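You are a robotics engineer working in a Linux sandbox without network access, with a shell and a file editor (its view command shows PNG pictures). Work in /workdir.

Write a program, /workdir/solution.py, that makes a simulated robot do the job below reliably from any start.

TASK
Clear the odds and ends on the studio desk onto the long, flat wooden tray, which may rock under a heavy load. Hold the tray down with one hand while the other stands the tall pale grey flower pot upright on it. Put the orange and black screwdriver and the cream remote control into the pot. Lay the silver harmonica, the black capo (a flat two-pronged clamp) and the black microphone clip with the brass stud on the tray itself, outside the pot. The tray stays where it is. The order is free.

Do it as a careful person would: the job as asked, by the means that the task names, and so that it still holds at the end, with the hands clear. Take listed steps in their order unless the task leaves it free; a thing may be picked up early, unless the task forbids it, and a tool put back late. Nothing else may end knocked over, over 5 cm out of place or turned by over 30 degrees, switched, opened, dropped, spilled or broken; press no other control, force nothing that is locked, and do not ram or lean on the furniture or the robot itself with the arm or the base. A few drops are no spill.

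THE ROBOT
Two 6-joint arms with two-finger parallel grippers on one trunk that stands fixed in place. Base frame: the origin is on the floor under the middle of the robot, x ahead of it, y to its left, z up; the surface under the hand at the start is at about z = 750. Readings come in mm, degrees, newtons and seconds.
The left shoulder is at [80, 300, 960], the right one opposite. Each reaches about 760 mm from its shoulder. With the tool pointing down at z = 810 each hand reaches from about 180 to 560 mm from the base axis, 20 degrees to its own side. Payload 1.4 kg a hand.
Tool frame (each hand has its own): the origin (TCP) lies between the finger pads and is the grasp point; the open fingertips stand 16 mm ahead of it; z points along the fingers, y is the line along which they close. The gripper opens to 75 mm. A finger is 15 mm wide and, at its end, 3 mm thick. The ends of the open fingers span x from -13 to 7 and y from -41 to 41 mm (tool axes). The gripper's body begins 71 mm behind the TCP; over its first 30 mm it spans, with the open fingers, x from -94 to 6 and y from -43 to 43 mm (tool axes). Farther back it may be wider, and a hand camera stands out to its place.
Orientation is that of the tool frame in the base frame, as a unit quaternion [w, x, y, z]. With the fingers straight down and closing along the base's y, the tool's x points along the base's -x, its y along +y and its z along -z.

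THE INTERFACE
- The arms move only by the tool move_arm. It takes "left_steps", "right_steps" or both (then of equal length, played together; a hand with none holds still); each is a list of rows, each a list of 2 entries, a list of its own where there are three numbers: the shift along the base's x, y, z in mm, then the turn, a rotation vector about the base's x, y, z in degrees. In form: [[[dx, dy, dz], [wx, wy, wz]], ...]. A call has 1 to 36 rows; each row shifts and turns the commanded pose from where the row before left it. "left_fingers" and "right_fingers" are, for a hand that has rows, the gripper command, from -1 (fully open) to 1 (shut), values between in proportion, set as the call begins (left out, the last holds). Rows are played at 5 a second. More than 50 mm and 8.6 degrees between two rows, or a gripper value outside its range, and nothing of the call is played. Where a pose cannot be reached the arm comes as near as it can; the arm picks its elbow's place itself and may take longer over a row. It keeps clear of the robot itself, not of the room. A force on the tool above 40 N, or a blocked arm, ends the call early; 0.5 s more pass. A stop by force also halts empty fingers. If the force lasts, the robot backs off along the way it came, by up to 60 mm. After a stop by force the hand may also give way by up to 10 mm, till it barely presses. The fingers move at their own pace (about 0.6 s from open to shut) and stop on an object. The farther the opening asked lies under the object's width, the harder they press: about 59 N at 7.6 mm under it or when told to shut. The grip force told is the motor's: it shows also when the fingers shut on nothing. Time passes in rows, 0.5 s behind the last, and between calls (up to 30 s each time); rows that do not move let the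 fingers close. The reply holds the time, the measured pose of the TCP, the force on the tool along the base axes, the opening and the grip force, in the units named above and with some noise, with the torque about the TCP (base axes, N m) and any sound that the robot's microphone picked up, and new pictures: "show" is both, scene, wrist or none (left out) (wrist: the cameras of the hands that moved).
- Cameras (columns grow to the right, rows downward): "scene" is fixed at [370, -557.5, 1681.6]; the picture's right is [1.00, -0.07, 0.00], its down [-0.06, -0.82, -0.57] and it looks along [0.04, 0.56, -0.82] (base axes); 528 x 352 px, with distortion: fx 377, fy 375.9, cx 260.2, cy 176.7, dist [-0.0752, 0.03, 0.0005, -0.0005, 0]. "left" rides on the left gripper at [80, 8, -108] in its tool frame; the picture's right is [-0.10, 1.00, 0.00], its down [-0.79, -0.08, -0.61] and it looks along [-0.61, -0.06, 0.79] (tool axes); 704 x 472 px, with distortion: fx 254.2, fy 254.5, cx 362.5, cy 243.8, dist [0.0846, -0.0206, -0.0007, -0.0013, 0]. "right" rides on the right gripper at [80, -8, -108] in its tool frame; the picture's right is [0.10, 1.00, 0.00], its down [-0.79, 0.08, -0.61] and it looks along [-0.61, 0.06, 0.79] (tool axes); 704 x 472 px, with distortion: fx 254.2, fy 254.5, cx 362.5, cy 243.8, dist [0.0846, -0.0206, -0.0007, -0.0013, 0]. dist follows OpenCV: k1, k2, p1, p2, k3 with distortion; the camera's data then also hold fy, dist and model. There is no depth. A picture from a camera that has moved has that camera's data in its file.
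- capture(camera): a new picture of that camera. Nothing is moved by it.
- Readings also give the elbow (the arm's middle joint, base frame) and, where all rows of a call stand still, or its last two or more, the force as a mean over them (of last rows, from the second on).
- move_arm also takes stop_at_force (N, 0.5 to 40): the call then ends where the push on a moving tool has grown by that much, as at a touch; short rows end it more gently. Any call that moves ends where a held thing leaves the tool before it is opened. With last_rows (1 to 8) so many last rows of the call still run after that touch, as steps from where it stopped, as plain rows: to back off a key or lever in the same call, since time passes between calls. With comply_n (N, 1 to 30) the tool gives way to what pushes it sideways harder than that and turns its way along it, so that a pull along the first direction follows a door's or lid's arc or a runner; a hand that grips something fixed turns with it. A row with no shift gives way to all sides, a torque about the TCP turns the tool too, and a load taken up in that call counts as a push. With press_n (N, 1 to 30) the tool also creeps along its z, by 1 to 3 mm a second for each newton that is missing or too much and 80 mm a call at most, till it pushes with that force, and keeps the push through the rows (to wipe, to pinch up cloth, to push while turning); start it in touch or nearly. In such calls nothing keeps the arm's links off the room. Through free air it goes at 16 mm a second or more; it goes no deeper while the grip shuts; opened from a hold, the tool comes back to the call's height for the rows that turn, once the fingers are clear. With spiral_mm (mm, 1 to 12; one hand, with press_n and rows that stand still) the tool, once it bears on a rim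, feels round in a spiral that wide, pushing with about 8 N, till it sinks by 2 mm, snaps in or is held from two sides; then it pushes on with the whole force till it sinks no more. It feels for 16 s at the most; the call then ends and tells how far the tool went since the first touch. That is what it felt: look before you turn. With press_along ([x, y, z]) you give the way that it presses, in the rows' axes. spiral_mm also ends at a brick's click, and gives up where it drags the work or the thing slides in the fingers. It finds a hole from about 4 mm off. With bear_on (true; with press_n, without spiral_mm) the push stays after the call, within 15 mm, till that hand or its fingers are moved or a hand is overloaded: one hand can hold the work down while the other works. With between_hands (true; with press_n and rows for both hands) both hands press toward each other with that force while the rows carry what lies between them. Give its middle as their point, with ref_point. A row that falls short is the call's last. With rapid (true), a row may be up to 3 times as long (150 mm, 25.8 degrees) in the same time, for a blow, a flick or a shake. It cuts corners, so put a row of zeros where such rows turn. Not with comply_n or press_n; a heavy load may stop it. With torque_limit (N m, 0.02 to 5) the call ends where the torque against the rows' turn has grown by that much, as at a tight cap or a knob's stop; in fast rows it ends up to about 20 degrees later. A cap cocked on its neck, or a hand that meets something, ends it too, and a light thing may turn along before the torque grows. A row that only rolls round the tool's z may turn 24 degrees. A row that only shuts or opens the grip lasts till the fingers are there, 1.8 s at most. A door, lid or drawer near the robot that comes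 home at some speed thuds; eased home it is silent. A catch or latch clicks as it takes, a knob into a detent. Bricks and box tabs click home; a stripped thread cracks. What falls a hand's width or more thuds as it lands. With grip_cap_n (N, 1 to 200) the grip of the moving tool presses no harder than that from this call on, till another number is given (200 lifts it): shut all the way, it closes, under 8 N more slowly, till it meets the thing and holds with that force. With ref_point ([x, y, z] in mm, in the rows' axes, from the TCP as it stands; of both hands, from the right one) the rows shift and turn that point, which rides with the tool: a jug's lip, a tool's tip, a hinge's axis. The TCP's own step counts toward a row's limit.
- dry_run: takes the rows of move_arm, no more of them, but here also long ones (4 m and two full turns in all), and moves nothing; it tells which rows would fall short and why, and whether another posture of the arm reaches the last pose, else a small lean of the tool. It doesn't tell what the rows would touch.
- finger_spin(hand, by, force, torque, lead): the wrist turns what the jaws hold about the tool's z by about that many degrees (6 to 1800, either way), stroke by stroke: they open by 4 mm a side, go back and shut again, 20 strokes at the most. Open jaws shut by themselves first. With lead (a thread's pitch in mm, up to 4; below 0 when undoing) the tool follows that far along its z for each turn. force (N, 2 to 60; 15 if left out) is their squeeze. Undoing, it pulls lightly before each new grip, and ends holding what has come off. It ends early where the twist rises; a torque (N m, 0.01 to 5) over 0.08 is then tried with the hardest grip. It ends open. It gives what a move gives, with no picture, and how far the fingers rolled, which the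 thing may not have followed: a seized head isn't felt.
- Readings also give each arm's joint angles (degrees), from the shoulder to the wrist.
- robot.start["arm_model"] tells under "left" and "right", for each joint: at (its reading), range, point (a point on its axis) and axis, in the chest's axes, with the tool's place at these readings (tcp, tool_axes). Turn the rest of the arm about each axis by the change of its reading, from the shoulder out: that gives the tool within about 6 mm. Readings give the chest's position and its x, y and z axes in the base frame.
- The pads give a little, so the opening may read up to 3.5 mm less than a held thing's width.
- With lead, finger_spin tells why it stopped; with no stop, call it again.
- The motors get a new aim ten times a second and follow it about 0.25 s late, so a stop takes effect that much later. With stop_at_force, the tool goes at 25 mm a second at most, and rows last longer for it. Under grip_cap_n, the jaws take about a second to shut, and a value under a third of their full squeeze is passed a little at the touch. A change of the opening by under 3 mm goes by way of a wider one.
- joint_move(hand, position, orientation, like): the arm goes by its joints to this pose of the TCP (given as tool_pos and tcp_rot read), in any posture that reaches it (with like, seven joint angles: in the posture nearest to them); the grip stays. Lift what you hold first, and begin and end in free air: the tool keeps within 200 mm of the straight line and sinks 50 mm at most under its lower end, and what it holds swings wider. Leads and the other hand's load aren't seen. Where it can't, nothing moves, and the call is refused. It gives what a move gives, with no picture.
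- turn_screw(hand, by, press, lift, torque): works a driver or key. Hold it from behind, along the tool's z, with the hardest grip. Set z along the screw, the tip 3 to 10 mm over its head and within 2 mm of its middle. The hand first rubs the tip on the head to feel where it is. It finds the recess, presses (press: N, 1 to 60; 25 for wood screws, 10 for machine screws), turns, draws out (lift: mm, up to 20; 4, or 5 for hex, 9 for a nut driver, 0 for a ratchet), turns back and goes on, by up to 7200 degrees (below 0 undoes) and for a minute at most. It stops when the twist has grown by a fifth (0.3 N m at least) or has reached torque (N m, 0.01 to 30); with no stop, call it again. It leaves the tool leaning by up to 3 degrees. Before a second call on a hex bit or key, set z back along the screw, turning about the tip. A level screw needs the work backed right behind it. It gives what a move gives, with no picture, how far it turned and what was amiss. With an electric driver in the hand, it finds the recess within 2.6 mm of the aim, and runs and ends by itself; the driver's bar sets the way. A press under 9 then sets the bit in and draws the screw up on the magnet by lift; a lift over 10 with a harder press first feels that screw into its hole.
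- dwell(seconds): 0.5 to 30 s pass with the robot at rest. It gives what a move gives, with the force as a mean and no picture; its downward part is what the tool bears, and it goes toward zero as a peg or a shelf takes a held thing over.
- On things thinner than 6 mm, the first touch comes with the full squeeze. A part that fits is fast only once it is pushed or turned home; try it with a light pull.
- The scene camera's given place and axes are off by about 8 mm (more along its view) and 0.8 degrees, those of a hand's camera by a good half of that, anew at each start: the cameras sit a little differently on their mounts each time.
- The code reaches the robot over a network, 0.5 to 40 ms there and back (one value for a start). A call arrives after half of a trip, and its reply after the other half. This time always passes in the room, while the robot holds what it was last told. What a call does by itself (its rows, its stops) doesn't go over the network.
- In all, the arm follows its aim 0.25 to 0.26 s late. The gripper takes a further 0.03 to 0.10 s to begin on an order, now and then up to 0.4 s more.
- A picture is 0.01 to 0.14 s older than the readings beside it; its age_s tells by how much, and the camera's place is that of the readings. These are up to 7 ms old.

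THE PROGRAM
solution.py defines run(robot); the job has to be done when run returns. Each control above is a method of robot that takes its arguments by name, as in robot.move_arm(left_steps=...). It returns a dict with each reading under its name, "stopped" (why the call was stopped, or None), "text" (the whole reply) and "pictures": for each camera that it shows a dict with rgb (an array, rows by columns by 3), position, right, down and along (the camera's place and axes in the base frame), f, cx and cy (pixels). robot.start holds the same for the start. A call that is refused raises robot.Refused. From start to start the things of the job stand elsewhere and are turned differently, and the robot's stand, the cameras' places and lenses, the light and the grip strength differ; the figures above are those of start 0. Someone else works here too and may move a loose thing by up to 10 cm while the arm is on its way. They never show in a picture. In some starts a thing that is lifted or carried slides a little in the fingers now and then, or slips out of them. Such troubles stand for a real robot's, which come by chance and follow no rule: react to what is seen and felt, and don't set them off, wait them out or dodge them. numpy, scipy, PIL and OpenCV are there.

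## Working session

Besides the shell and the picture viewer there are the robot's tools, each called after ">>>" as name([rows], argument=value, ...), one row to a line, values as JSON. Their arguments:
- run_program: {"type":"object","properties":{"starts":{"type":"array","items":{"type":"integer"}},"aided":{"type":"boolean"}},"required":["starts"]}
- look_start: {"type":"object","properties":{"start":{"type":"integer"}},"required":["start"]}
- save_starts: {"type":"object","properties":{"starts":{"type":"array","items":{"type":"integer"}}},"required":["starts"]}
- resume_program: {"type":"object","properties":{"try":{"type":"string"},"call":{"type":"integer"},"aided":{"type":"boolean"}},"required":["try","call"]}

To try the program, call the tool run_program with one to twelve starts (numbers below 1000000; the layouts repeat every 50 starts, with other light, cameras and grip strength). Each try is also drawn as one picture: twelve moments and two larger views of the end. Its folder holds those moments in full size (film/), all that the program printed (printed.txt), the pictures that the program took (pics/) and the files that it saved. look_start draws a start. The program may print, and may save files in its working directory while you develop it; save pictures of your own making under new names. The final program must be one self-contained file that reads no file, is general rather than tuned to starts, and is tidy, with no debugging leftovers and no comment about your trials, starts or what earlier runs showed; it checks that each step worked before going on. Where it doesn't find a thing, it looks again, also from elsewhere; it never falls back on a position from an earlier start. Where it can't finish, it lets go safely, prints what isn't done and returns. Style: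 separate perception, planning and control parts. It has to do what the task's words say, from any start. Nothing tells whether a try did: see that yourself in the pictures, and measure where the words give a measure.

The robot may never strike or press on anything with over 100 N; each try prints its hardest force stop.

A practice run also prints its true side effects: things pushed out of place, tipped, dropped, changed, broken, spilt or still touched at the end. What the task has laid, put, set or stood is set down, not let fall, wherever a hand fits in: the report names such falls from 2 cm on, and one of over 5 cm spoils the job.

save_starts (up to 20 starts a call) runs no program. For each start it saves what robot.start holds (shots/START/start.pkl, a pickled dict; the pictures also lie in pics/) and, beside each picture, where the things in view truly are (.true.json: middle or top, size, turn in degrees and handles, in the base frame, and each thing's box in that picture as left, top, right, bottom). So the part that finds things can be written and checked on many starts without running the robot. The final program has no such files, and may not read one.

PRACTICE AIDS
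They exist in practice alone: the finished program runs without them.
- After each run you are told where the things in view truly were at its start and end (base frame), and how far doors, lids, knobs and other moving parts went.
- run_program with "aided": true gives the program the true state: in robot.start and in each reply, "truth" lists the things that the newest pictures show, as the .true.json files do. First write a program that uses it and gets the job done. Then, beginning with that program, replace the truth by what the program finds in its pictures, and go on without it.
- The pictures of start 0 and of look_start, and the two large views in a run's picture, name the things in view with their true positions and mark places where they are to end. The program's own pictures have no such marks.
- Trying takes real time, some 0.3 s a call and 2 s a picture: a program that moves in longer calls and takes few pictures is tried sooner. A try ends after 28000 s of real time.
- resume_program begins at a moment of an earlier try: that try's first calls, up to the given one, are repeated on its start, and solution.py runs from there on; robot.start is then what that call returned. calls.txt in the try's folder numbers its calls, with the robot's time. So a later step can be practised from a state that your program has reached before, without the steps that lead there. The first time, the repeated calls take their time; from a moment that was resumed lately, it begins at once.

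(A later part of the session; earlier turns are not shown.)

```bash
cd /workdir && cat parts/e_plan.py
```

```text
# =============================================================================
# Planning: grasps, places to set things down, and free ways between them
# =============================================================================

OPEN = 75.0
HOVER, LIFT = 60.0, 45.0
PARKED = {"left": pose([310, 330, 900], tool_axes(0, 5)), "right": pose([235, -300, 920], tool_axes(0, 5))}


# Sections of a finger: their place along the tool's z, the x of their back, their thickness, and the clearance they need.
FINGER = np.array([(-58, -94, 25, 7), (-38, -67, 19, 5), (-18, -40, 13, 4), (0, -18, 7.5, 3.5), (8, -12, 5, 3), (16, -7, 3, 3)])


def hand_points(width, levels=FINGER[:, 0]):
    """Points on the fingers and the gripper's body in tool axes, and the clearance that each of them needs."""
    points, margins = [], []
    for z, back, thick, margin in zip(*[np.interp(levels, FINGER[:, 0], column) for column in FINGER.T]):
        across = np.array([-1, 1])[:, None] * (width / 2 + np.array([0, thick]))
        points.append(box_corners(np.linspace(back, 7, 2 + int(7 - back) // 30), across.ravel(), [z]))
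        margins += [margin] * len(points[-1])
    points.append(np.vstack([box_corners((-94, -60, -25, 8), (-17, 17), [-62]), box_corners((-94, -43, 8), (-50, 50), (-80, -101))]))
    return np.vstack(points), np.array(margins + [8] * len(points[-1]), float)


def outer_points(thing):
    """Points spread over a thing's outside, in its own axes."""
    if thing.name == "pot":
        return np.vstack([(POT_FOOT + (POT_RADIUS - POT_FOOT) * f) * CIRCLE[::2] + f * POT_HEIGHT * UP for f in (0, 0.2, 0.6, 1)])
    points = []
    for _, corners in thing.parts:
        low, high = corners.min(0), corners.max(0)
        points.append(box_corners(*[np.linspace(a, b, 2 + int(b - a) // 28) for a, b in zip(low, high)]))
    points = np.vstack(points)
    return points[np.unique(np.round(points / 9), axis=0, return_index=True)[1]]


class Obstacles:
    """Distances to all that one arm has to keep clear of."""

    TOPS = DESK + np.array([8, 14.5, 21, 35, 50, 80, 112, 250, 700], np.float32)

    def __init__(self, desk, side, other_pose=None, without=()):
        self.desk, self.side = desk, side
        self.pot = None if "pot" in without else desk.things.get("pot")
        heights = desk.heights(without)
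        layers = [cv2.distanceTransform((heights < below + 0.6).astype(np.uint8), cv2.DIST_L2, 5) for below in [DESK, *self.TOPS[:-1]]]
        self.layers = np.minimum(np.stack(layers, -1), 1000) * CELL
        other = PARKED[OTHER[side]] if other_pose is None else other_pose
        centres, radii = arm_spheres(OTHER[side], inverse_kinematics(OTHER[side], other))
        self.centres = np.vstack([centres[[1, 2, 4, 5, 7, 10, 15]], apply(other, [[-5, 0, -10], [-40, 0, -65]]), BOOM_MICROPHONE[0] + desk.anchor()])
        self.radii = np.r_[radii[[1, 2, 4, 5, 7, 10, 15]] + 15, 50, 85, [BOOM_MICROPHONE[1]] * len(BOOM_MICROPHONE[0])]

    def distance(self, points, ground=DESK, open_pot=False):
        """The surface of height ground, and all below it, is left out."""
        points, first = points.astype(np.float32), int(ground > DESK)
        i, j = plan_cell(points)
        distance = np.sqrt((self.layers[i, j, first:] ** 2 + np.maximum(points[..., 2:] - self.TOPS[first:], 0) ** 2).min(-1))
        centres = self.centres.astype(np.float32)
        squares = (points ** 2).sum(-1, keepdims=True) - 2 * points @ centres.T + (centres ** 2).sum(-1)
        distance = np.minimum(distance, (np.sqrt(np.maximum(squares, 0)) - self.radii.astype(np.float32)).min(-1))
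        if self.pot is not None:
            height = points[..., 2] - self.pot.ground
            outside = np.linalg.norm(points[..., :2] - self.pot.place[:2], axis=-1) - np.interp(height, [0, POT_HEIGHT], [POT_FOOT, POT_RADIUS])
            beside = np.maximum(outside, -outside - POT_WALL) if open_pot else outside
            distance = np.minimum(distance, np.hypot(np.maximum(beside, 0), np.maximum(height - POT_HEIGHT, 0)))
        return distance

    def gaps(self, T, width, load=None, ground=DESK, open_pot=False):
        """For tool poses: the gap at each point of the hand, the arm and the load, its height, and the gap it needs."""
        hand, margins = hand_points(width)
        if load is not None:
            hand, margins = np.vstack([hand, load]), np.r_[margins, 4 + 0.04 * np.linalg.norm(load, axis=1)]
        centres, radii = arm_spheres(self.side, inverse_kinematics(self.side, T))
        points, radii = np.concatenate([apply(T, hand), centres], -2), np.r_[np.zeros(len(hand)), radii]
        margins = np.r_[margins, [12] * 9, [8] * 7]
        return self.distance(points, ground, open_pot) - radii, points[..., 2] - radii - ground, margins

    def room(self, T, width, load=None, ground=DESK, open_pot=False):
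        """The least gap as a multiple of the gap needed; fingers and load may touch the ground, and get by with less."""
        gaps, heights, margins = self.gaps(T, width, load, ground, open_pot)
        count = len(hand_points(width)[0])
        bulky = np.r_[np.nonzero(margins[:count] >= 5)[0], np.arange(-16, 0)]
        room = (np.minimum(gaps, 1.5 * heights)[..., bulky] / margins[bulky]).min(-1)
        return np.minimum((gaps / margins).min(-1), 3 * room - 2)

    def headroom(self, T):
        """The least gap between the arm and the other arm or the microphone."""
        centres, radii = arm_spheres(self.side, inverse_kinematics(self.side, T))
        return (np.linalg.norm(centres[..., None, :] - self.centres, axis=-1) - self.radii - radii[:, None]).min((-1, -2))

    def reach(self, T):
        """How far the joints stay from their limits, in degrees."""
        margin = joint_margin(inverse_kinematics(self.side, T))
        near = margin > -12
        if near.any():
            margin[near] = joint_margin(self.desk.calibration.joints(self.side, T[near]))
        return margin


def pulled_taut(corners, passable):
    """A way whose corners are drawn towards the straight line as far as it stays passable."""
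    for share, k in itertools.product((0.5, 0.5, 0.25), range(1, len(corners) - 1)):
        before, corner, after = corners[k - 1:k + 2]
        chord = np.linspace(before, after, 11)
        corner = corner + share * (chord[np.argmin(np.linalg.norm(chord - corner, axis=1))] - corner)
        if passable(before, corner) and passable(corner, after):
            corners[k] = corner
    return corners


def route(obstacles, start, goal, width, load=None, urgent=False):
    """Tool poses from start to goal between which the joints can go straight, or None; a load is kept low."""
    side, random = obstacles.side, np.random.default_rng(1)
    ends = inverse_kinematics(side, np.stack([start, goal]))

    def slack(T):
        gaps, heights, margins = obstacles.gaps(T, width, load)
        return np.minimum(gaps, heights) - margins

    end_slack = slack(forward_kinematics(side, ends)) - 3

    def clear(T, spare):
        away = [np.linalg.norm(T[:, :3, 3] - end[:3, 3], axis=1)[:, None] for end in (start, goal)]
        return (slack(T) >= np.minimum(np.minimum(*[s + 0.06 * d for s, d in zip(end_slack, away)]), spare)).all(-1)

    def passable(a, b, spare):
        return clear(forward_kinematics(side, np.linspace(a, b, 3 + int(abs(b - a).max() / 1.6))), spare).all()

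    if passable(*ends, 14):
        return np.stack([start, goal])
    for spread, spare in ((0.5, 14), (1.0, 14), (1.3, 14), (0.25, 8), (0.8, 5))[:5 if urgent else 3]:
        along, size = np.clip(random.uniform(-0.4, 1.4, (900, 1)), 0, 1), spread * random.uniform(0.3, 1, (900, 1))
        nodes = ends[0] + along * (ends[1] - ends[0])
        moved = nudged(forward_kinematics(side, nodes), size * random.normal(size=(900, 6)) * [90, 90, 70, 16, 16, 24])
        nodes = np.where(random.random((900, 1)) < 0.6, inverse_kinematics(side, moved), nodes + size * random.normal(size=(900, 6)) * 28)
        nodes = nodes[joint_margin(nodes) > 5]
        nodes = np.vstack([ends, nodes[clear(forward_kinematics(side, nodes), spare)][:130]])
        places = forward_kinematics(side, nodes)[:, :3, 3]
        too_high = np.maximum(places[:, 2] - places[:2, 2].max(), 0) * (load is not None)
        costs = np.linalg.norm(places[:, None] - places, axis=-1) + 2 * np.linalg.norm(nodes[:, None] - nodes, axis=-1) + 20 + 2 * too_high
        tested = set()
        for _ in range(350):
            before, way = dijkstra(costs, indices=0, return_predecessors=True)[1], [1]
            while way[-1] > 0:
                way.append(before[way[-1]])
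            if way[-1] < 0:
                break
            for a, b in zip(way, way[1:]):
                if (a, b) not in tested and not passable(nodes[a], nodes[b], spare):
                    costs[a, b] = costs[b, a] = 0
                    break
                tested.add((a, b))
            else:
                corners = pulled_taut(nodes[way[::-1]], lambda a, b: passable(a, b, spare))
                return np.concatenate([start[None], forward_kinematics(side, corners[1:-1]), goal[None]])
    return None


# Ways to grip each thing, in its own axes: the place (x, y), the direction across which the fingers close, the
# width there, the widest opening to come with, the height that the fingertips have to get under, and the grip's merit.
GRIPS = {
    "screwdriver": [(x, 0, 0, 32, 58, 18, worth) for x, worth in ((-76, 1.3), (-60, 1.2), (-46, 1.0), (-24, 0.0))],
    "remote": [(x, 0, 0, 34, 60, 11, 1 + abs(x) / 80) for x in (-42, -28, -12, 12, 28, 42)],
    "harmonica": [(x, 0, 0, 28, 58, 18, 1 - abs(x) / 80) for x in (-30, -15, 0, 15, 30)],
    "capo": [(4, 2, 90, 43, 66, 8, 0.9), (18, -12, 90, 16, 34, 9, 0.5), (18, -22, 90, 16, 36, 9, 0.4),
             (-15, -12, 79, 9, 30, 8, 0.4), (-17, -21, 79, 9, 32, 8, 0.3)],
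    "clip": [(0, -8, 0, 52, OPEN, 20, 0.9), (0, -8, 90, 55, OPEN, 12, 0.6)],
}
NARROWER, TIGHT = 0.6, 0.4  # the factor between the plays of the openings tried, and the least room for a grasp
POT_GRIP_DEPTH, POT_SWING = 20.0, 11.0
MAX_SLANT, MAX_FALL = {"remote": 38.0, "screwdriver": 26.0}, 115.0  # of a thing that is let go in the pot, which the hand can't enter


class Grasp:
    """The tool's pose at a thing, and the thing's pose in the tool's axes once the fingers have shut."""

    def __init__(self, side, thing, T, skew, width, opening, score):
        self.side, self.thing, self.pose, self.skew = side, thing, T, skew
        self.width, self.opening, self.score = width, opening, score
        squared = pose(T[:3, 3], turn(2, -skew) @ T[:3, :3])
        self.in_hand = np.linalg.inv(squared) @ thing.pose
        self.load = apply(self.in_hand, outer_points(thing))

    def released_at(self, T, ground):
        """The thing as it lies once the fingers have opened at this pose."""
        T = T @ self.in_hand
        return self.thing.at([T[0, 3], T[1, 3], np.degrees(np.arctan2(T[1, 0], T[0, 0]))], ground)

    def following(self, thing):
        """The same grasp of the thing as it has now been seen, or None if that is too different."""
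        change = twist_between(self.thing.pose, thing.pose)
        if thing.parts is not self.thing.parts or np.linalg.norm(change) > 25:
            return None
        return Grasp(self.side, thing, thing.pose @ np.linalg.inv(self.thing.pose) @ self.pose, self.skew, self.width, self.opening, self.score)


def unlikeness(in_hand, other):
    """How differently a thing lies in the hand; 1 is about 7 degrees or 20 mm."""
    return abs(in_hand - other)[..., :3, :].max(-2) @ [8, 4, 0, 0.05]


def options(*choices):
    return [a.ravel() for a in np.meshgrid(*choices, indexing="ij")]


def merit(obstacles, T, width, above, load=None, ground=DESK, open_pot=False, least=1.0):
    """Scores poses, to be reached from the given height, by room and reach; -inf where they won't do."""
    score = np.full(len(T), -np.inf)
    reach = obstacles.reach(T)
    able = np.nonzero(reach > 1)[0]
    reach[able] = np.minimum(reach[able], 1 + obstacles.reach(shifted(T[able], above * UP)))
    able = np.nonzero(reach > 1)[0]
    room = obstacles.room(T[able], width, load, ground, open_pot)
    if above:
        fits = room >= least
        room[fits] = np.minimum(room[fits], 1.3 * obstacles.room(shifted(T[able[fits]], above * UP), width, load, ground, open_pot))
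    score[able] = np.where(room >= least, 2 - 2 / np.clip(room, least, 4) + np.minimum(reach[able], 8) / 12, -np.inf)
    return score


def in_picture(camera, points):
    """The share of the points that a hand's camera has in its picture, above the fingers."""
    right, down, depth = np.moveaxis(apply(np.linalg.inv(camera), points), -1, 0)
    return ((abs(right) < 1.2 * depth) & (down > -0.85 * depth) & (down < 0.12 * depth)).mean(-1)


def grip_poses(thing, x, y, yaw, lean, tilt, height, opening):
    """Tool poses with the pads round a point of the thing and the lower fingertip on the ground."""
    R = tool_axes(yaw, lean, tilt)
    T = pose(apply(thing.pose, [[x, y, 0]]) - R @ [1.0, 0, 16] + 0.6 * height * tool_axes(yaw, lean) @ [0.5, 0, 1], R)
    T[:, 2, 3] = thing.ground - (R[:, 2] @ hand_points(opening)[0].T).min(1)
    return T


def grasps(obstacles, thing, tried):
    """All ways to grasp a flat-lying thing with one hand, best first; those like one tried before rank lower."""
    desk, mirror, found = obstacles.desk, -1 if thing.parts is SHAPES["capo"][1] else 1, []
    choices = options([-24, -12, 0, 12, 24] if thing.name == "capo" else [-10, 0, 10], [0, 180], np.arange(-30, 43, 6), np.arange(-28, 29, 4))
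    for (x, y, direction, width, widest, height, worth), narrowing in itertools.product(GRIPS[thing.name], NARROWER ** np.arange(3)):
        if thing.parts is SHAPES["clip"][1]:
            y, width = y / 3, min(width, 55 if direction else 42)
        opening, (skew, flip, lean, tilt) = width + narrowing * (widest - width), choices
        bite = height - (width / 2 + 3 + (width / 2) * (thing.name in ("remote", "harmonica"))) * abs(np.sin(np.radians(tilt)))
        play = opening * np.cos(np.radians(tilt)) - width / np.cos(np.radians(skew)) - 12 * abs(np.tan(np.radians(skew)))
        skew, flip, lean, tilt, bite, play = np.array([*choices, bite, play])[:, (bite > 3) & (play > 6)]
        T = grip_poses(thing, x, mirror * y, thing.place[2] + mirror * direction + skew + flip, lean, tilt, height, opening)
        score = merit(obstacles, T, opening, HOVER, ground=thing.ground, least=TIGHT)
        score += worth - 4 / np.minimum(bite, 12) - 9 / play - abs(skew) / 40 - abs(tilt) / 40 - (lean / 60) ** 2
        tips = apply(T, hand_points(opening, [8, 16])[0])  # one that hangs over an edge has to stay above it
        borne = on_tray(desk.tray, tips, 4) if thing.ground > DESK else tips[..., 0] > desk.front + 5
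        able = np.isfinite(score) & (borne | (tips[..., 2] > thing.ground + 2.4)).all(1)
        T, score, skew = T[able], score[able], skew[able]
        score -= 2 * ramp(-np.minimum(*[obstacles.headroom(shifted(T, up * UP)) for up in (HOVER, 140)]), -45, 10)
        score -= 2 * ramp(-in_picture(shifted(T, HOVER * UP) @ desk.calibration.mounts[obstacles.side], apply(thing.pose, outer_points(thing))), -0.6, -0.2)
        if thing.name in INTO_POT:  # it goes in deepest with its long end ahead of the fingers, on the camera's side
            score += -np.sign(x) * thing.pose[:3, 0] @ T[:, :3, :3] @ [0.2, 0, 0.8]
        score -= sum(0.5 * bell(unlikeness(np.linalg.inv(T) @ thing.pose, grasp.in_hand), 3) for grasp in tried)
        found += [(*entry, width, opening) for entry in zip(score, T, skew)]
    found.sort(key=lambda entry: -entry[0])
    return (Grasp(obstacles.side, thing, *entry[1:], entry[0]) for entry in found)


def pot_grasps(obstacles, pot):
    """Ways to pinch the pot's rim, best first."""
    yaw, edge, lean = options(np.arange(-70, 71, 5), [-1, 1], np.arange(24, 55, 6))
    T = pose(apply(pot.pose, [[0, 0, POT_HEIGHT - POT_GRIP_DEPTH]]) + (POT_RADIUS - 4) * edge[:, None] * turn(2, yaw)[..., 1], tool_axes(yaw, lean))
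    sideways = abs(inverse_kinematics(obstacles.side, T)[:, 4] - 90)
    score = merit(obstacles, T, 52, HOVER, open_pot=True) - abs(lean - 42) / 30 - sideways / 40
    return (Grasp(obstacles.side, pot, T[k], 0, 9, 52, score[k]) for k in np.argsort(-score) if np.isfinite(score[k]))


def flat_middle(desk):
    """The frame in the middle of the tray's flat part, with y to the robot's left."""
    return flat_pose(desk.tray, BOARD) @ pose([-desk.calibration.lip_side * LIP_WIDTH / 2, 0, 0])


def set_downs(obstacles, grasp, spots, turns):
    """Tool poses that stand the held thing on the tray at these spots, turned so, and their scores."""
    places = np.c_[apply(flat_middle(obstacles.desk), spots)[:, :2], grasp.thing.place[2] + turns]
    T = flat_pose(places, BOARD) @ np.linalg.inv(grasp.in_hand)
    load = grasp.load
    if grasp.thing.name == "pot":  # its foot only just fits beside the lip
        load = load[outer_points(grasp.thing)[:, 2] > LIP - BOARD]
    return T, merit(obstacles, T, min(grasp.opening, grasp.width + 22), LIFT, load, BOARD) - abs(turns) / 200


def lay_pose(obstacles, grasp, pot_spot):
    """Where on the tray to lay a thing: well inside its edges, and as far from the pot as may be."""
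    x, y, turns = options([-24, -12, 0, 12, 24], np.arange(-190, 191, 10), np.arange(-135, 136, 15))
    spots, axes = np.c_[x, y, 0 * x], turn(2, grasp.thing.place[2] + turns - obstacles.desk.tray[2])
    outline = apply(pose(spots, axes), outer_points(grasp.thing))[..., :2]
    inside = (TRAY_HALF - [LIP_WIDTH / 2, 0] - abs(outline)).min((1, 2))
    from_pot = abs(outline[..., 1] - pot_spot).min(1) - POT_RADIUS
    able = (inside > 12) & (from_pot > 15)
    T, score = set_downs(obstacles, grasp, spots[able], turns[able])
    score += np.minimum(inside[able], 24) / 20 + from_pot[able] / 50
    return T[np.argmax(score)] if np.isfinite(score).any() else None


def pot_pose(obstacles, grasp, spot):
    """Where to stand the pot; hanging by its rim, it has its foot swung towards the hand."""
    turns = np.arange(-40, 41, 4)
    to_hand = turn(2, turns - obstacles.desk.tray[2]) @ ((grasp.pose - grasp.thing.pose)[:3, 3] * [1, 1, 0]) / POT_RADIUS
    T, score = set_downs(obstacles, grasp, [-4.0 * obstacles.desk.calibration.lip_side, spot, 0] - POT_SWING * to_hand, turns)
    score -= abs(inverse_kinematics(obstacles.side, T)[:, 4] - 90) / 40
    return T[np.argmax(score)] if np.isfinite(score).any() else None


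def holding_pose(obstacles, pot_spot):
    """Where the shut fingers press on the tray, far from the pot."""
    x, y, yaw, lean = options([-40, -20, 0, 20, 40], SIGN[obstacles.side] * np.arange(20, 201, 10), np.arange(-60, 61, 15), [-8, 0, 8, 16])
    R = tool_axes(yaw, lean)
    T = pose(apply(flat_middle(obstacles.desk), np.c_[x, y, 0 * x]) - R @ [5.0, 0, 16], R)
    score = merit(obstacles, T, 0, HOVER, ground=BOARD) + np.minimum(abs(y - pot_spot), 280) / 100 - abs(x) / 80 - abs(lean) / 40 - abs(yaw) / 150
    return T[np.argmax(score)] if np.isfinite(score).any() else None


def depth_in_pot(grasp, T):
    """How far above the pot's foot each tool pose has to stay, lowered straight down, for hand and load to clear the pot."""
    hand, margins = hand_points(grasp.width + 16, np.arange(-58, 17, 8.2))
    camera = box_corners((10, 35, 60, 85, 102), (-22, 0, 22), (-92, -112, -134))
    points, margins = apply(T, np.vstack([hand, camera, grasp.load])), np.r_[margins, [8] * len(camera), [8] * len(grasp.load)] + 2
    radius = np.linalg.norm(points[..., :2], axis=-1)
    below = np.interp(radius + margins + POT_WALL, [POT_FOOT, POT_RADIUS], [POT_FLOOR, POT_HEIGHT])
    return (np.where(radius - margins > POT_RADIUS, 0, below) + margins - points[..., 2]).max(-1)


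def insertion(obstacles, grasp):
    """Tool poses that lower the held thing into the pot, its long end first, and their score; or None."""
    pot, random, n = obstacles.pot, np.random.default_rng(2), 900
    corners = outer_points(grasp.thing)
    end = np.array([corners[:, 0].max() * (1 if np.linalg.inv(grasp.in_hand)[0, 3] < 0 else -1), 0, corners[:, 2].mean()])
    tip, axis = apply(grasp.in_hand, [end])[0], grasp.in_hand[:3, 0] * np.sign(end[0])
    slant = MAX_SLANT[grasp.thing.name] * np.sqrt(random.random(n))
    R = from_rotvec(slant[:, None] * turn(2, random.uniform(0, 360, n))[..., 0]) @ Rotation.align_vectors([-UP], [axis])[0].as_matrix()
    T = pose((random.normal(size=(n, 3)) * 16 - R @ tip / 2) * [1, 1, 0], R)
    T[:, 2, 3] = depth_in_pot(grasp, T)
    fall = apply(T, [tip])[:, 0, 2] - POT_FLOOR
    able = fall < MAX_FALL
    yaws = np.arange(0, 360, 15) + random.uniform(0, 15, (able.sum(), 1))
    T, cost = (pose(pot.pose[:3, 3], turn(2, yaws)) @ T[able, None]).reshape(-1, 4, 4), np.repeat((fall / 80 + slant / 100)[able], 24)
    reach = np.minimum(*[joint_margin(inverse_kinematics(obstacles.side, shifted(T, up * UP))) for up in (0, 50)])
    likely = np.argsort(np.where(reach > 2, cost - np.minimum(reach, 10) / 12, np.inf))[:min(200, (reach > 2).sum())]
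    T = T[likely]
    score = merit(obstacles, T, grasp.width + 16, 50, grasp.load, open_pot=True) - cost[likely]
    for k in np.argsort(-score)[:min(8, np.isfinite(score).sum())]:
        entries = np.r_[np.zeros((1, 3)), random.normal(size=(59, 3)) * 14]
        entries = from_rotvec(entries[np.argsort(np.linalg.norm(entries, axis=1))]) @ T[k, :3, :3]
        lowest = T[k] @ pose(tip)
        mouth = np.r_[(lowest[:2, 3] + pot.place[:2]) / 2, pot.ground + POT_HEIGHT + 32]
        for entry in entries[obstacles.reach(pose(mouth - entries @ tip, entries)) > 1][:5]:
            way = straight_line(pose(mouth, entry), lowest, 15) @ pose(-tip)
            if obstacles.reach(way).min() > 0 and obstacles.room(way, grasp.width + 16, grasp.load, open_pot=True).min() >= 1:
                return way, score[k]
    return None


ONTO_TRAY, INTO_POT = ("harmonica", "clip", "capo", "pot"), ("remote", "screwdriver")
POT_SPOTS = (-110.0, -140.0, -60.0)  # along the tray, from its middle


def delivery(obstacles, grasp, pot_spot):
    """Tool poses from above the place where the held thing belongs down to it, and their score; or None."""
    if grasp.thing.name in INTO_POT:
        return insertion(obstacles, grasp)
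    T = (pot_pose if grasp.thing.name == "pot" else lay_pose)(obstacles, grasp, pot_spot)
    return None if T is None else (np.stack([shifted(T, LIFT * UP), T]), 0.0)


def plan_transfer(desk, name, pot_spot, tried=()):
    """The best grasp of a thing that also lets the hand bring it to its place, with the tool's pose there; or None."""
    thing, best, best_score = desk.things[name], None, -np.inf
    for side in SIGN:
        other_pose = holding_pose(Obstacles(desk, OTHER[side]), pot_spot) if name == "pot" else PARKED[OTHER[side]]
        if other_pose is None:
            continue
        around, rest, weighed = Obstacles(desk, side, other_pose), Obstacles(desk, side, other_pose, [name]), []
        for grasp in pot_grasps(around, thing) if name == "pot" else grasps(around, thing, tried):
            if len(weighed) > 40 or best_score > grasp.score + 0.6 * (name in INTO_POT):
                break
            if all(unlikeness(grasp.in_hand, other) > (2.0 if name in INTO_POT else 1.5) for other in weighed):
                weighed.append(grasp.in_hand)
                way, score = delivery(rest, grasp, pot_spot) or (None, -np.inf)
                if grasp.score + score > best_score and route(rest, shifted(grasp.pose, LIFT * UP), way[0], grasp.width, grasp.load) is not None:
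                    best, best_score = (grasp, way[-1]), grasp.score + score
    return best


def sequence(desk, names, pot_spot):
    """The longest order in which these things can be brought to the tray one after another."""
    best = []
    for name in names:
        plan = plan_transfer(desk, name, pot_spot) if len(best) < len(names) else None
        if plan is not None:
            after = copy.copy(desk)
            after.things = {**desk.things, name: plan[0].released_at(plan[1], BOARD)}
            best = max(best, [name] + sequence(after, [n for n in names if n != name], pot_spot), key=len)
    return best


def schedule(desk, names, pot_spot):
    """An order for the things that go on the tray, and a spot for the pot, preferably the given one."""
    best = [], pot_spot
    for spot in dict.fromkeys((pot_spot,) + POT_SPOTS * ("pot" in names)):
        if len(best[0]) < len(names):
            best = max(best, (sequence(desk, names, spot), spot), key=lambda entry: len(entry[0]))
    return best


def look_pose(obstacles, start, point, radius, distance, steepness, attempt):
    """A pose near start from which the hand's camera looks steeply and freely at a level disc; or None."""
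    side, random, n = obstacles.side, np.random.default_rng(attempt), 2500
    mount = obstacles.desk.calibration.mounts[side]
    R = tool_axes(random.uniform(-120, 120, n), random.uniform(-32, 55, n), random.uniform(-20, 20, n))
    rays = np.c_[random.uniform(-0.3, 0.3, n), random.uniform(-0.55, -0.2, n), np.ones(n)]
    rays = (R @ mount[:3, :3] @ rays[..., None])[..., 0] / np.linalg.norm(rays, axis=1, keepdims=True)
    T = pose(point - distance * random.uniform(0.9, 1.25, (n, 1)) * rays - R @ mount[:3, 3], R)
    score = merit(obstacles, T, OPEN, 0) + 3 * in_picture(T @ mount, point + radius * CIRCLE) - steepness * rays[:, 2] + attempt * random.random(n)
    score -= np.linalg.norm(inverse_kinematics(side, T) - inverse_kinematics(side, start), axis=1) / 120
    able = np.nonzero(np.isfinite(score) & (T[:, 2, 3] > max(DESK + 70, point[2] + 40)))[0]
    able = able[obstacles.room(T[able], OPEN) > 2.5]
    if obstacles.pot is not None and np.linalg.norm(point[:2] - obstacles.pot.place[:2]) > POT_RADIUS:
        able = able[obstacles.distance(point - np.arange(70, distance, 20)[:, None] * rays[able, None]).min(1) > 20]
    return T[able[np.argmax(score[able])]] if len(able) else None
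```

```bash
cd /workdir && cat parts/f_control.py parts/x_log.py
```

```text
# =============================================================================
# Control: moving a soft arm along planned poses, and feeling for contact
# =============================================================================

PLAY = np.array([0.22, 0.6, 0.4, 0.27, 0.27, 0.25])  # degrees by which friction makes each joint trail its command
STIFFNESS = np.array([80.0, 80, 80, 10, 10, 10])  # N m per radian
WEIGHT = {"pot": 6.0, "screwdriver": 1.0, "remote": 0.4, "harmonica": 0.6, "capo": 0.4, "clip": 0.4}  # N
FAST, STEADY, SLOW, CREEP = 32.0, 20.0, 11.0, 3.5  # mm per row
STILL = [[0, 0, 0], [0, 0, 0]]


class Setback(Exception):
    """A step did not work out."""


class Arm:
    """Commands run ahead of the wanted joint angles by the friction's play, the load's sag and a learnt bias."""

    def __init__(self, robot, side):
        self.robot, self.side, self.calibration = robot, side, None
        self.read(robot.start)
        self.command, self.bias, self.free_bias, self.held = self.reading, np.zeros(6), np.zeros(6), None

    def read(self, reply):
        self.reply, self.reading, self.width = reply, read_pose(reply, self.side), reply[self.side + "_width"]
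        self.q = inverse_kinematics(self.side, self.reading)

    @property
    def pose(self):
        return nudged(self.reading, self.calibration.error(self.side, self.q))

    def sag(self, q):
        if self.held is None:
            return np.zeros(np.shape(q))
        T, points, axes = arm_chain(self.side, q)
        levers = apply(T, [self.held.load.mean(0)]) - points
        return np.degrees((np.cross(levers, -WEIGHT[self.held.thing.name] * UP) * axes).sum(-1) / 1000 / STIFFNESS)

    def lag(self):
        return inverse_kinematics(self.side, self.command) - self.q + self.sag(self.q) - self.bias

    def send(self, rows, opening=None, **options):
        if opening is not None:
            options[self.side + "_fingers"] = float(np.clip(1 - 2 * opening / OPEN, -1, 1))
        try:
            self.read(self.robot.move_arm(**{self.side + "_steps": rows}, **options))
        except self.robot.Refused as refusal:
            raise Setback(str(refusal)) from refusal
        if self.reply["stopped"]:
            self.command = self.reading
            raise Setback(self.reply["stopped"])

    def follow(self, joints, speeds, opening=None, touching=False, show=None):
        """Goes straight in joint space through the given joint readings, at a speed for each stretch."""
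        path, pace = [self.q], [speeds[0]]
        for goal, speed in zip(joints, speeds):
            count = int(2 * abs(goal - path[-1]).max()) + 1
            path, pace = path + list(np.linspace(path[-1], goal, count + 1)[1:]), pace + [speed] * count
        play = [np.clip(self.lag(), -PLAY, PLAY)]
        for step in np.diff(path, axis=0):
            play.append(np.clip(play[-1] + 8 * step, -PLAY, PLAY))
        commands = np.vstack([inverse_kinematics(self.side, self.command), np.add(path, play) - self.sag(path) + self.bias])
        T = forward_kinematics(self.side, commands)
        twists, pace = twist_between(T[:-1], T[1:]), np.array(pace)
        lengths = np.linalg.norm(twists[:, :3], axis=1) / pace, np.linalg.norm(twists[:, 3:], axis=1) / np.minimum(6, pace / 3)
        times = np.r_[0, np.cumsum(np.maximum(*lengths) + 1e-9)]
        ticks = np.linspace(0, times[-1], int(times[-1]) + 2)[1:]
        T = np.concatenate([self.command[None], forward_kinematics(self.side, np.stack([np.interp(ticks, times, c) for c in commands.T], 1))])
        rows = twist_between(T[:-1], T[1:]).reshape(-1, 2, 3).tolist() + [STILL]
        for first in range(0, len(rows), 36):
            self.send(rows[first:first + 36], opening if first == 0 else None, show=show if show and first + 36 >= len(rows) else "none")
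        self.command = T[-1]
        if not touching:
            self.bias = self.bias + self.lag() - np.clip(self.lag(), -PLAY, PLAY)

    def move(self, poses, speed, **options):
        self.follow(self.calibration.joints(self.side, poses), [speed] * len(poses), **options)

    def line(self, goal, speed, **options):
        self.move(straight_line(self.pose, goal)[1:], speed, **options)

    def rise(self, height, obstacles, **options):
        """Goes straight up, gently at first, as far as the joints and what is overhead allow."""
        poses = shifted(self.pose, np.linspace(0, height, 9)[:, None] * UP)
        joints, headroom = self.calibration.joints(self.side, poses), obstacles.headroom(poses)
        able = (joint_margin(joints) > -2) & (headroom > min(headroom[0] - 1, 0))
        last = max(1, np.cumprod(able[1:]).sum())
        self.follow(joints[1:1 + last], [2 * CREEP] + [SLOW] * 7, **options)
        return poses[last]

    def touch_down(self, goal, beyond=7.0, limit=20.0):
        """Lowers the tool until it is held up; tells how far above goal that is."""
        self.line(shifted(goal, 12 * UP), SLOW, touching=True)
        while True:
            self.line(shifted(goal, -beyond * UP), CREEP, touching=True)
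            height = self.pose[2, 3] - goal[2, 3]
            if height + beyond > 3.5:
                return height
            beyond += 6
            if beyond > limit:
                raise Setback("nothing was felt where the surface should be")

    def sink(self):
        """Lowers the tool step by step until something holds it up."""
        for _ in range(30):
            goal = shifted(self.pose, -16 * UP)
            self.line(goal, SLOW, touching=True)
            if self.pose[2, 3] - goal[2, 3] > 10:
                return

    def grip(self, grasp):
        """Shuts the fingers, with no more push on the ground than keeps the lower one down on it."""
        if grasp.thing.name != "pot":
            sink = 1.5 + abs(grasp.pose[2, 1]) * (grasp.opening - grasp.width) / 2
            self.line(shifted(self.pose, -sink * UP), CREEP, touching=True)
        self.send([STILL] * 5, opening=0)
        if not max(3, 0.55 * grasp.width) < self.width < grasp.width + 8:
            raise Setback("the fingers did not shut on the " + grasp.thing.name)
        self.held, self.free_bias = grasp, self.bias

    def holds(self):
        return self.held is not None and self.width > max(2.5, 0.4 * self.held.width)

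    def check_hold(self):
        if not self.holds():
            raise Setback("the " + self.held.thing.name + " slipped out")

    def relax(self):
        """Takes the tension out of the arm once the load rests on something, so that the hand stays where it is."""
        if self.held is not None and self.held.thing.name == "pot":
            self.bias = self.free_bias
        self.held = None
        self.follow([self.q], [2 * CREEP], touching=True)

    def let_go(self, opening):
        self.held = None
        self.send([STILL] * 4, opening=opening)

    def bear_down(self, force):
        self.send([STILL] * 5, press_n=force, press_along=[0, 0, -1], bear_on=True)

    def lift_off(self, obstacles):
        """Bearing down has lowered the command; by how much shows when the hand is lifted."""
        goal = self.rise(HOVER, obstacles, touching=True)
        self.command = shifted(self.command, (self.pose - goal)[2, 3] * UP)
        self.rise(20, obstacles)


# ---- development only ----
import pickle, time, traceback
np.set_printoptions(precision=1, suppress=True, linewidth=200)
LOG = []
import builtins
TEXT=[]
def print(*a):
    line=' '.join(map(str,a));TEXT.append(line)
    if ECHO[0] or line.startswith(('Setback','Not done','All is')): builtins.print(line)
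ECHO=[False]
def describe(T):
    R=T[:3,:3];tilt=np.degrees(np.arcsin(R[2,1]));yaw=np.degrees(np.arctan2(-R[0,1],R[1,1]));M=(turn(2,yaw)@turn(0,tilt)).T@R
    return '[%d %d %d y%d l%d t%d]'%(*T[:3,3],yaw,np.degrees(np.arctan2(M[0,2],-M[2,2])),tilt)
TAG=['']
TN={'pot':'flower pot','screwdriver':'cross screwdriver','remote':'remote control','capo':'capo','clip':'microphone clip','harmonica':'harmonica'}
class Proxy:
    def __init__(s, r): s.r=r; s.start=r.start; s.Refused=r.Refused; LOG.append(('start', r.start))
    def move_arm(s, **k):
        if EXTRA[0] and getattr(s.r,'replay',0) is not True: k['show']='wrist'
        r=s.r.move_arm(**k); r['_args']=k; LOG.append((TAG[0], r))
        snd=[l for l in r['text'].split('\n') if 'sound' in l.lower() or 'short' in l.lower()]
        if snd or r['stopped']: print('    !!', len(LOG)-1, r['stopped'], snd)
        return r
def wrap(cls, name, after):
    f=getattr(cls,name)
    def g(self,*a,**k):
        old=TAG[0]
        if cls is Job: TAG[0]=name
        try: out=f(self,*a,**k)
        finally: TAG[0]=old
        after(self,out,*a,**k); return out
    setattr(cls,name,g)
def _f(self,out,joints,speeds,**k):
    e=twist_between(forward_kinematics(self.side,joints[-1]),self.reading)
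    print('   ',len(LOG)-1,TAG[0],self.side[0],'t%.0f'%self.reply['time_s'],describe(self.pose if self.calibration else self.reading),'e',e,'w',self.width,'b',(self.bias*10).round().astype(int))
wrap(Arm,'follow',_f)
wrap(Arm,'touch_down',lambda s,o,*a,**k:print('  touch %.1f'%o))
wrap(Arm,'grip',lambda s,o,g:print('  grip',s.width,'of',g.width))
def _t(t): return '%s %s q%.2f v%d'%(t.name,t.place,t.quality,[x is t.parts for x in SHAPES[t.name]].index(True))
wrap(Desk,'match',lambda s,o,n,si:print('  find',_t(o),*(['pic',len(LOG)-1,'own',si[0].view.own_error] if len(si)==1 and si[0] is not True else [])))
_pc=pot_contents
def pot_contents(*a):
    o=_pc(*a);print('  contents %.3f %.3f'%o);return o
wrap(Job,'__init__',lambda s,o,r:print('tray',s.desk.calibration.scene,s.desk.calibration.lip_side))
for n in('approach','pick_up','hold_tray','release_tray','set_down','lower_into_pot','transfer','look_into_pot','recover','park','seek'): wrap(Job,n,lambda *a,**k:None)
_plan=plan_transfer
def plan_transfer(desk,name,*a,**k):
    t0=time.time();p=_plan(desk,name,*a,**k);g=p and p[0]
    if TAG[0]=='approach' or not p: print('plan' if TAG[0] else ' (ahead)',name,a[0],g and '%s %.1f w%d o%d skew%d %s'%(g.side,g.score,g.width,g.opening,g.skew,describe(g.pose)),'%.1fs'%(time.time()-t0))
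    return p
EXTRA=[False]
_ch=Arm.check_hold
def check_hold(self):
    if self.holds() and TAG[0] in('pick_up','transfer'):
        EXTRA[0]=True
        try: self.send([STILL])
        finally: EXTRA[0]=False
        self.reply['_hand']=(self.held.thing.name,[x is self.held.thing.parts for x in SHAPES[self.held.thing.name]].index(True),self.held.in_hand,self.pose)
    _ch(self)
Arm.check_hold=check_hold
_run=run
def run(robot):
    ECHO[0]=(getattr(robot,'replay',None) is True)
    try: _run(Proxy(robot))
    finally:
        if not (getattr(robot,'replay',None) is True):
            for _,r in LOG:
                r.get('pictures',{}).pop('scene',None)
                for p in r.get('pictures',{}).values(): p.pop('rgb',None)
            open('debug.txt','w').write('\n'.join(TEXT)+'\n')
            pickle.dump(LOG,open('log.pkl','wb'))
```

```bash
cd /workdir && cat parts/g_task.py; cat dev/snap.py dev/brief.sh dev/sub.py
```

```text
# =============================================================================
# The job
# =============================================================================

# Tool readings (place, yaw, lean) high above the desk from which the hand cameras see all of it.
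SURVEY = {"left": [([370, 130, 950], -20, 0), ([460, 60, 990], -32, 22), ([500, 240, 940], -8, 14)],
          "right": [([370, -130, 950], 20, 0), ([460, -80, 990], 30, 22), ([470, -270, 990], 4, 22)]}
HOLDING_FORCE = 8.0
MAX_ATTEMPTS = 16  # at finding or moving each thing
ORANGE_SHARE, EDGE_SHARE = 0.005, 0.035  # what the screwdriver and the remote add to a look into the pot, at the least


class Job:
    def __init__(self, robot):
        self.arms = {side: Arm(robot, side) for side in SIGN}
        self.attempts, self.tried = dict.fromkeys(ONTO_TRAY + INTO_POT, 0), {name: [] for name in ONTO_TRAY + INTO_POT}
        self.laid, self.in_pot, self.pot_edges = set(), set(), None
        self.pot_spot, self.holder, self.engaged = POT_SPOTS[0], None, {}
        views = [View(robot.start, side) for side in SIGN]
        for side, arm in self.arms.items():
            for place, yaw, lean in SURVEY[side]:
                way = straight_line(arm.reading, pose(place, tool_axes(yaw, lean)), 60)[1:]
                arm.follow(inverse_kinematics(side, way), [FAST] * len(way), show="wrist")
                views.append(View(arm.reply, side))
        self.desk = Desk(views)
        for arm in self.arms.values():
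            arm.calibration = self.desk.calibration

    # ---- getting about

    def obstacles(self, arm):
        return Obstacles(self.desk, arm.side, self.arms[OTHER[arm.side]].pose)

    def travel(self, arm, goal, opening=None, **options):
        held, obstacles = arm.held, self.obstacles(arm)
        for stops in ([arm.pose, goal], [arm.pose, PARKED[arm.side], goal]):
            legs = [route(obstacles, a, b, max(arm.width, opening or 0), held and held.load, urgent=True) for a, b in zip(stops, stops[1:])]
            if all(leg is not None for leg in legs):
                break
        else:
            raise Setback("there is no free way for the " + arm.side + " arm")
        way = np.concatenate([leg[1:] for leg in legs])
        arm.move(way, FAST if held is None else SLOW if held.thing.name == "pot" else STEADY, opening=opening, **options)

    def park(self, arm):
        if arm is not self.holder and np.linalg.norm(twist_between(arm.pose, PARKED[arm.side])) > 25:
            self.travel(arm, PARKED[arm.side])

    def withdraw(self, arm):
        arm.rise(HOVER, self.obstacles(arm))
        self.engaged.pop(arm, None)

    # ---- looking

    def sight(self, arm):
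        """Takes in the picture of the arm's last move."""
        view = View(arm.reply, arm.side)
        self.desk.calibration.add(view)
        return self.desk.sight(view)

    def confirm(self, name, sight):
        return self.desk.accept(self.desk.match(name, [sight]), DOUBT)

    def check_place(self, name, sight):
        if sight:
            if not self.confirm(name, sight):
                raise Setback("the " + name + " is no longer where it was")
            self.desk.note_clutter(sight)

    def look_at(self, point, radius, distance, attempt, steepness=4):
        """A picture of the place round a point by the nearest hand that can take one, or None."""
        for side in sorted(SIGN, key=lambda side: -SIGN[side] * point[1]):
            arm = self.arms[side]
            goal = look_pose(Obstacles(self.desk, side), arm.pose, point, radius, distance, steepness, attempt)
            if goal is not None:
                self.park(self.arms[OTHER[side]])
                self.travel(arm, goal, OPEN, show="wrist")
                return self.sight(arm)
        return None

    def look_into_pot(self, expected=None):
        """Checks the pot's place from straight above, and notes what has come into it."""
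        for attempt in range(2):
            sight = self.look_at(self.desk.things["pot"].pose[:3, 3] + POT_HEIGHT * UP, POT_RADIUS, 185, attempt, 25)
            if sight and self.confirm("pot", sight):
                orange, edges = pot_contents(sight, self.desk.things["pot"])
                if orange > ORANGE_SHARE and "screwdriver" not in self.in_pot:
                    self.note_in_pot("screwdriver")
                elif expected == "remote" and edges > (self.pot_edges or 0) + EDGE_SHARE:
                    self.note_in_pot("remote")
                if expected is None or expected in self.in_pot:
                    self.pot_edges = edges
                    return

    def note_in_pot(self, name):
        self.in_pot.add(name)
        self.desk.things.pop(name, None)
        self.desk.lost.discard(name)

    def seek(self, name):
        """Looks over the desk for a lost thing, beginning at its likeliest place."""
        desk, best = self.desk, None
        first = desk.things[name].place[:2]
        spots = [np.array([desk.front + x, desk.tray[1] + y]) for x in (80, 240) for y in (-360, -180, 0, 160, 320)]
        height, radius, distance = (DESK + POT_HEIGHT, 120, 220) if name == "pot" else (DESK, 110, 260)
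        for count, spot in enumerate([first, first] + sorted(spots, key=lambda spot: np.linalg.norm(spot - first))):
            sight = self.look_at(np.r_[spot, height], radius, distance, self.attempts[name] + (count == 1))
            if sight:
                best = max(filter(None, [best, desk.match(name, [sight])]), key=lambda thing: thing.quality)
                if desk.accept(best):
                    return
        if not (best and desk.accept(best, DOUBT)):
            self.attempts[name] += 5
            raise Setback("the " + name + " is nowhere to be seen")

    # ---- handling

    def approach(self, name):
        """Brings a hand over a thing, and gives the grasp that fits the picture from there."""
        for count in range(4):
            grasp, _ = plan_transfer(self.desk, name, self.pot_spot, self.tried[name]) or (None, None)
            if count == 0 and name != "pot" and (grasp is None or grasp.score < 0):  # gaps show best from straight above
                self.check_place(name, self.look_at(self.desk.things[name].pose[:3, 3], 70, 190, self.attempts[name], 20))
                continue
            if grasp is None:
                raise Setback("no hand can take the " + name + " to its place")
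            arm, other = self.arms[grasp.side], self.arms[OTHER[grasp.side]]
            if name != "pot":
                self.park(other)
            elif self.holder is not other:
                self.release_tray()
                self.park(arm)
                self.hold_tray(other)
            self.travel(arm, shifted(grasp.pose, HOVER * UP), max(grasp.opening, 50), show="wrist")
            self.tried[name].append(grasp)
            needed = min(0.7, self.obstacles(arm).room(grasp.pose, grasp.opening, None, grasp.thing.ground, True) - 0.1 * (count + 1))
            self.check_place(name, self.sight(arm))
            grasp, obstacles = grasp.following(self.desk.things[name]), self.obstacles(arm)
            if grasp and obstacles.reach(grasp.pose[None]) > -1 and obstacles.room(grasp.pose, grasp.opening, None, grasp.thing.ground, True) > needed:
                return arm, grasp
        raise Setback("the " + name + " does not keep still")

    def pick_up(self, arm, grasp):
        name = grasp.thing.name
        self.engaged[arm] = grasp
        self.laid.discard(name)
        arm.line(shifted(grasp.pose, 38 * UP), SLOW, opening=grasp.opening)
        if name == "pot":
            arm.line(grasp.pose, SLOW, touching=True)
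            above = arm.pose[2, 3] - grasp.pose[2, 3]
        else:
            above = arm.touch_down(grasp.pose)
        if above > 9:
            raise Setback("the fingers met something on the way down to the " + name)
        arm.grip(grasp)
        del self.desk.things[name]
        arm.rise(LIFT, self.obstacles(arm))
        arm.check_hold()

    def hold_tray(self, arm):
        goal = holding_pose(Obstacles(self.desk, arm.side), self.pot_spot)
        if goal is None:
            raise Setback("there is no room to hold the tray")
        self.travel(arm, shifted(goal, HOVER * UP), 0)
        self.holder = arm
        if abs(arm.touch_down(goal)) > 9:
            raise Setback("the holding hand is not on the tray")
        arm.bear_down(HOLDING_FORCE)

    def release_tray(self):
        if self.holder is not None:
            self.holder.lift_off(self.obstacles(self.holder))
            self.holder = None

    def set_down(self, arm, goal, ground):
        """Lowers the held thing until the surface bears it, and lets go."""
        grasp = arm.held
        above = arm.touch_down(goal, limit=32)
        arm.check_hold()
        if above > 22:
            raise Setback("the " + grasp.thing.name + " is caught on something")
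        self.desk.things[grasp.thing.name] = grasp.released_at(arm.pose, ground)
        arm.relax()
        arm.let_go(min(grasp.opening, grasp.width + (36 if grasp.thing.name == "pot" else 22)))
        self.withdraw(arm)

    def lower_into_pot(self, arm, way):
        """Goes down in stages, since the thing may come to stand on what is in the pot already."""
        grasp, pot = arm.held, self.desk.things["pot"]
        for stage in np.array_split(way, max(2, len(way) // 3)):
            arm.move(stage, SLOW, touching=True)
            miss = (arm.pose - stage[-1])[:3, 3]
            if miss[2] > 10 or np.linalg.norm(miss[:2]) > 14:
                arm.follow([arm.q], [2 * CREEP], touching=True)
                break
        arm.check_hold()
        if apply(arm.pose, grasp.load)[:, 2].min() > pot.ground + POT_HEIGHT - 45:
            raise Setback("the " + grasp.thing.name + " is caught on the pot's rim")
        self.lose(grasp, arm)
        arm.let_go(grasp.width + 16)
        self.withdraw(arm)

    def lose(self, grasp, arm):
        """A thing that has left the hand is lost until a picture shows it."""
        thing = grasp.released_at(arm.pose, DESK)
        self.desk.things[thing.name] = thing.at(thing.place, ground_under(self.desk.tray, thing.place))
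        self.desk.lost.add(thing.name)

    def transfer(self, name):
        arm, grasp = self.approach(name)
        self.pick_up(arm, grasp)
        way, _ = delivery(self.obstacles(arm), grasp, self.pot_spot) or (None, None)
        if way is None:
            raise Setback("there is no room for the " + name)
        self.travel(arm, way[0])
        arm.check_hold()
        if name in INTO_POT:
            try:
                self.lower_into_pot(arm, way)
            finally:
                if arm.holds():
                    arm.line(way[0], SLOW)
            return self.look_into_pot(name)
        self.set_down(arm, way[-1], BOARD)
        self.laid.add(name)
        if name == "pot":
            self.release_tray()
            self.look_into_pot()
        else:
            arm.send([STILL] * 2, opening=max(arm.width, 56), show="wrist")
            self.confirm(name, self.sight(arm))

    def free_hand(self, arm, grasp, anywhere):
        """Puts what is still held back, or else down where it is, and lifts the hand clear."""
        name = grasp.thing.name
        if arm.holds() and not anywhere:
            arm.rise(LIFT, self.obstacles(arm))
            self.travel(arm, shifted(grasp.pose, LIFT * UP))
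            self.set_down(arm, grasp.pose, grasp.thing.ground)
        else:
            if arm.holds():
                arm.sink()
            if name not in self.desk.things:
                self.lose(grasp, arm)
            arm.relax()
            arm.let_go(grasp.opening if name == "pot" else max(arm.width + 12, 30))
            self.withdraw(arm)
        self.desk.lost.add(name)

    def recover(self):
        """Frees the hands after a setback."""
        for arm, grasp in list(self.engaged.items()):
            any(self.try_to(self.free_hand, arm, grasp, attempt > 1) for attempt in range(5))
        any(self.try_to(self.release_tray) for _ in range(3))

    # ---- the whole

    @staticmethod
    def try_to(step, *arguments):
        try:
            step(*arguments)
        except Setback as setback:
            print("Setback:", setback)
            return False
        return True

    def is_done(self, name):
        if name in INTO_POT:
            return name in self.in_pot
        if name not in self.laid or name in self.desk.lost:
            return False
        return on_tray(self.desk.tray, self.desk.things[name].place, 45 if name == "pot" else 20)

    def pending(self):
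        names = [name for name, count in self.attempts.items() if not self.is_done(name) and count < MAX_ATTEMPTS]
        return names if self.is_done("pot") or "pot" in names else []

    def next_thing(self, names):
        """What is lost comes first, the pot before all; then what goes on the tray, in an order that leaves room for all."""
        lost, for_tray = [name for name in SHAPES if name in names and name in self.desk.lost], [name for name in names if name in ONTO_TRAY]
        if lost or not for_tray:
            return (lost or names)[0]
        order, self.pot_spot = schedule(self.desk, for_tray, self.pot_spot)
        return (order or for_tray)[0]

    def advance(self, name):
        if name not in self.desk.lost:
            return self.transfer(name)
        if name in INTO_POT and self.is_done("pot"):
            self.look_into_pot(name)
        if name in self.desk.lost:
            self.seek(name)

    def work(self):
        while names := self.pending():
            name = self.next_thing(names)
            if not self.try_to(self.advance, name):
                self.recover()
                self.desk.lost |= {name} & set(self.desk.things)
            self.attempts[name] += 1
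        for arm in self.arms.values():
            self.try_to(self.park, arm)


def run(robot):
    job = Job(robot)
    job.work()
    undone = [name for name in ONTO_TRAY + INTO_POT if not job.is_done(name)]
    print("Not done: " + ", ".join(undone) if undone else "All is done.")
# the desk as a try knew it at some call, for trying the present planner on it
from world import *
import types,replay as rp
def snap(run,n):
    run=glob.glob('/workdir/runs/*'+run)[0];f='/workdir/cache/snap_%s_%d.pkl'%(run.split('/')[-1],n)
    if not os.path.exists(f):
        import io,contextlib
        with contextlib.redirect_stdout(io.StringIO()): g,J=rp.replay(run,n+1,run+'/solution.py')
        D=J.desk
        pickle.dump(dict(C={**D.calibration.__dict__,'views':[dict(side=v.side,q=v.q,own_error=v.own_error) for v in D.calibration.views]},W=D.wood_seen,O=D.other_seen,things={n:(t.place,t.ground,[x is t.parts for x in g['SHAPES'][n]].index(True)) for n,t in D.things.items()}),open(f,'wb'))
    d=pickle.load(open(f,'rb'));D=Desk.__new__(Desk);C=D.calibration=Calibration.__new__(Calibration);C.__dict__.update(d['C'])
    C.views=[types.SimpleNamespace(**v) for v in C.views];D.wood_seen,D.other_seen,D.lost=d['W'],d['O'],set()
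    D.things={n:Thing(n,SHAPES[n][v],p,gr,.9) for n,(p,gr,v) in d['things'].items()}
    return D
def plan_pic(D,gs=(),centre=None,half=130,zoom=3):
    H=D.heights();im=cv2.applyColorMap(np.uint8(np.clip((H-DESK)*6,0,255)),cv2.COLORMAP_VIRIDIS)[:,:,::-1]
    im=np.ascontiguousarray(cv2.resize(im,None,fx=zoom*2,fy=zoom*2,interpolation=cv2.INTER_NEAREST));px=lambda P:np.int32((plan_pixels(P)+.5)*zoom*2)
    if 'pot' in D.things: cv2.polylines(im,[px(D.things['pot'].solids[0][24:])],True,(255,255,255))
    cv2.polylines(im,[px(np.array([[D.front,-600,0],[D.front,600,0]]))],False,(255,255,255))
    for g in gs:
        for p in px(apply(g.pose,hand_points(g.opening,[0,8,16])[0][:-24])): cv2.circle(im,tuple(p.tolist()),2,(255,0,0),-1)
    c=px(np.array(centre));h=half*zoom;im=cv2.copyMakeBorder(im,h,h,h,h,0);return im[c[1]:c[1]+2*h,c[0]:c[0]+2*h][::-1,::-1]
def gtext(g): return g and '%s %.1f w%d o%d skew%d %s'%(g.side,g.score,g.width,g.opening,g.skew,describe(g.pose))
if __name__=='__main__':
    ims=[]
    for a in sys.argv[1:]:
        run,n,name=a.split(',');D=snap(run,int(n));t0=time.time();p=plan_transfer(D,name,-110);g=p and p[0];print(a,gtext(g),'%.1fs'%(time.time()-t0))
        for s in SIGN: print('   best',gtext(next(grasps(Obstacles(D,s),D.things[name],()),None)))
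        ims.append(plan_pic(D,[g] if g else [],D.things[name].place))
    montage(ims,len(ims),'/workdir/pics/v.png',600)
grep -v "^    [0-9]" /workdir/runs/$1/debug.txt | sed 's/ own .*//; s/  */ /g' | awk '/^ (touch|grip|contents)/{printf "%s;",$0;next}{printf "\n%s",$0}'; echo
def sub(f,a,b,n=1):
    f='/workdir/parts/'+{'a':'a_geom','b':'b_view','c':'c_things','d':'d_desk','e':'e_plan','f':'f_control','g':'g_task','x':'x_log'}[f]+'.py' if len(f)==1 else f
    s=open(f).read();assert s.count(a)>=1,(f,a);open(f,'w').write(s.replace(a,b) if n==0 else s.replace(a,b,n))
```

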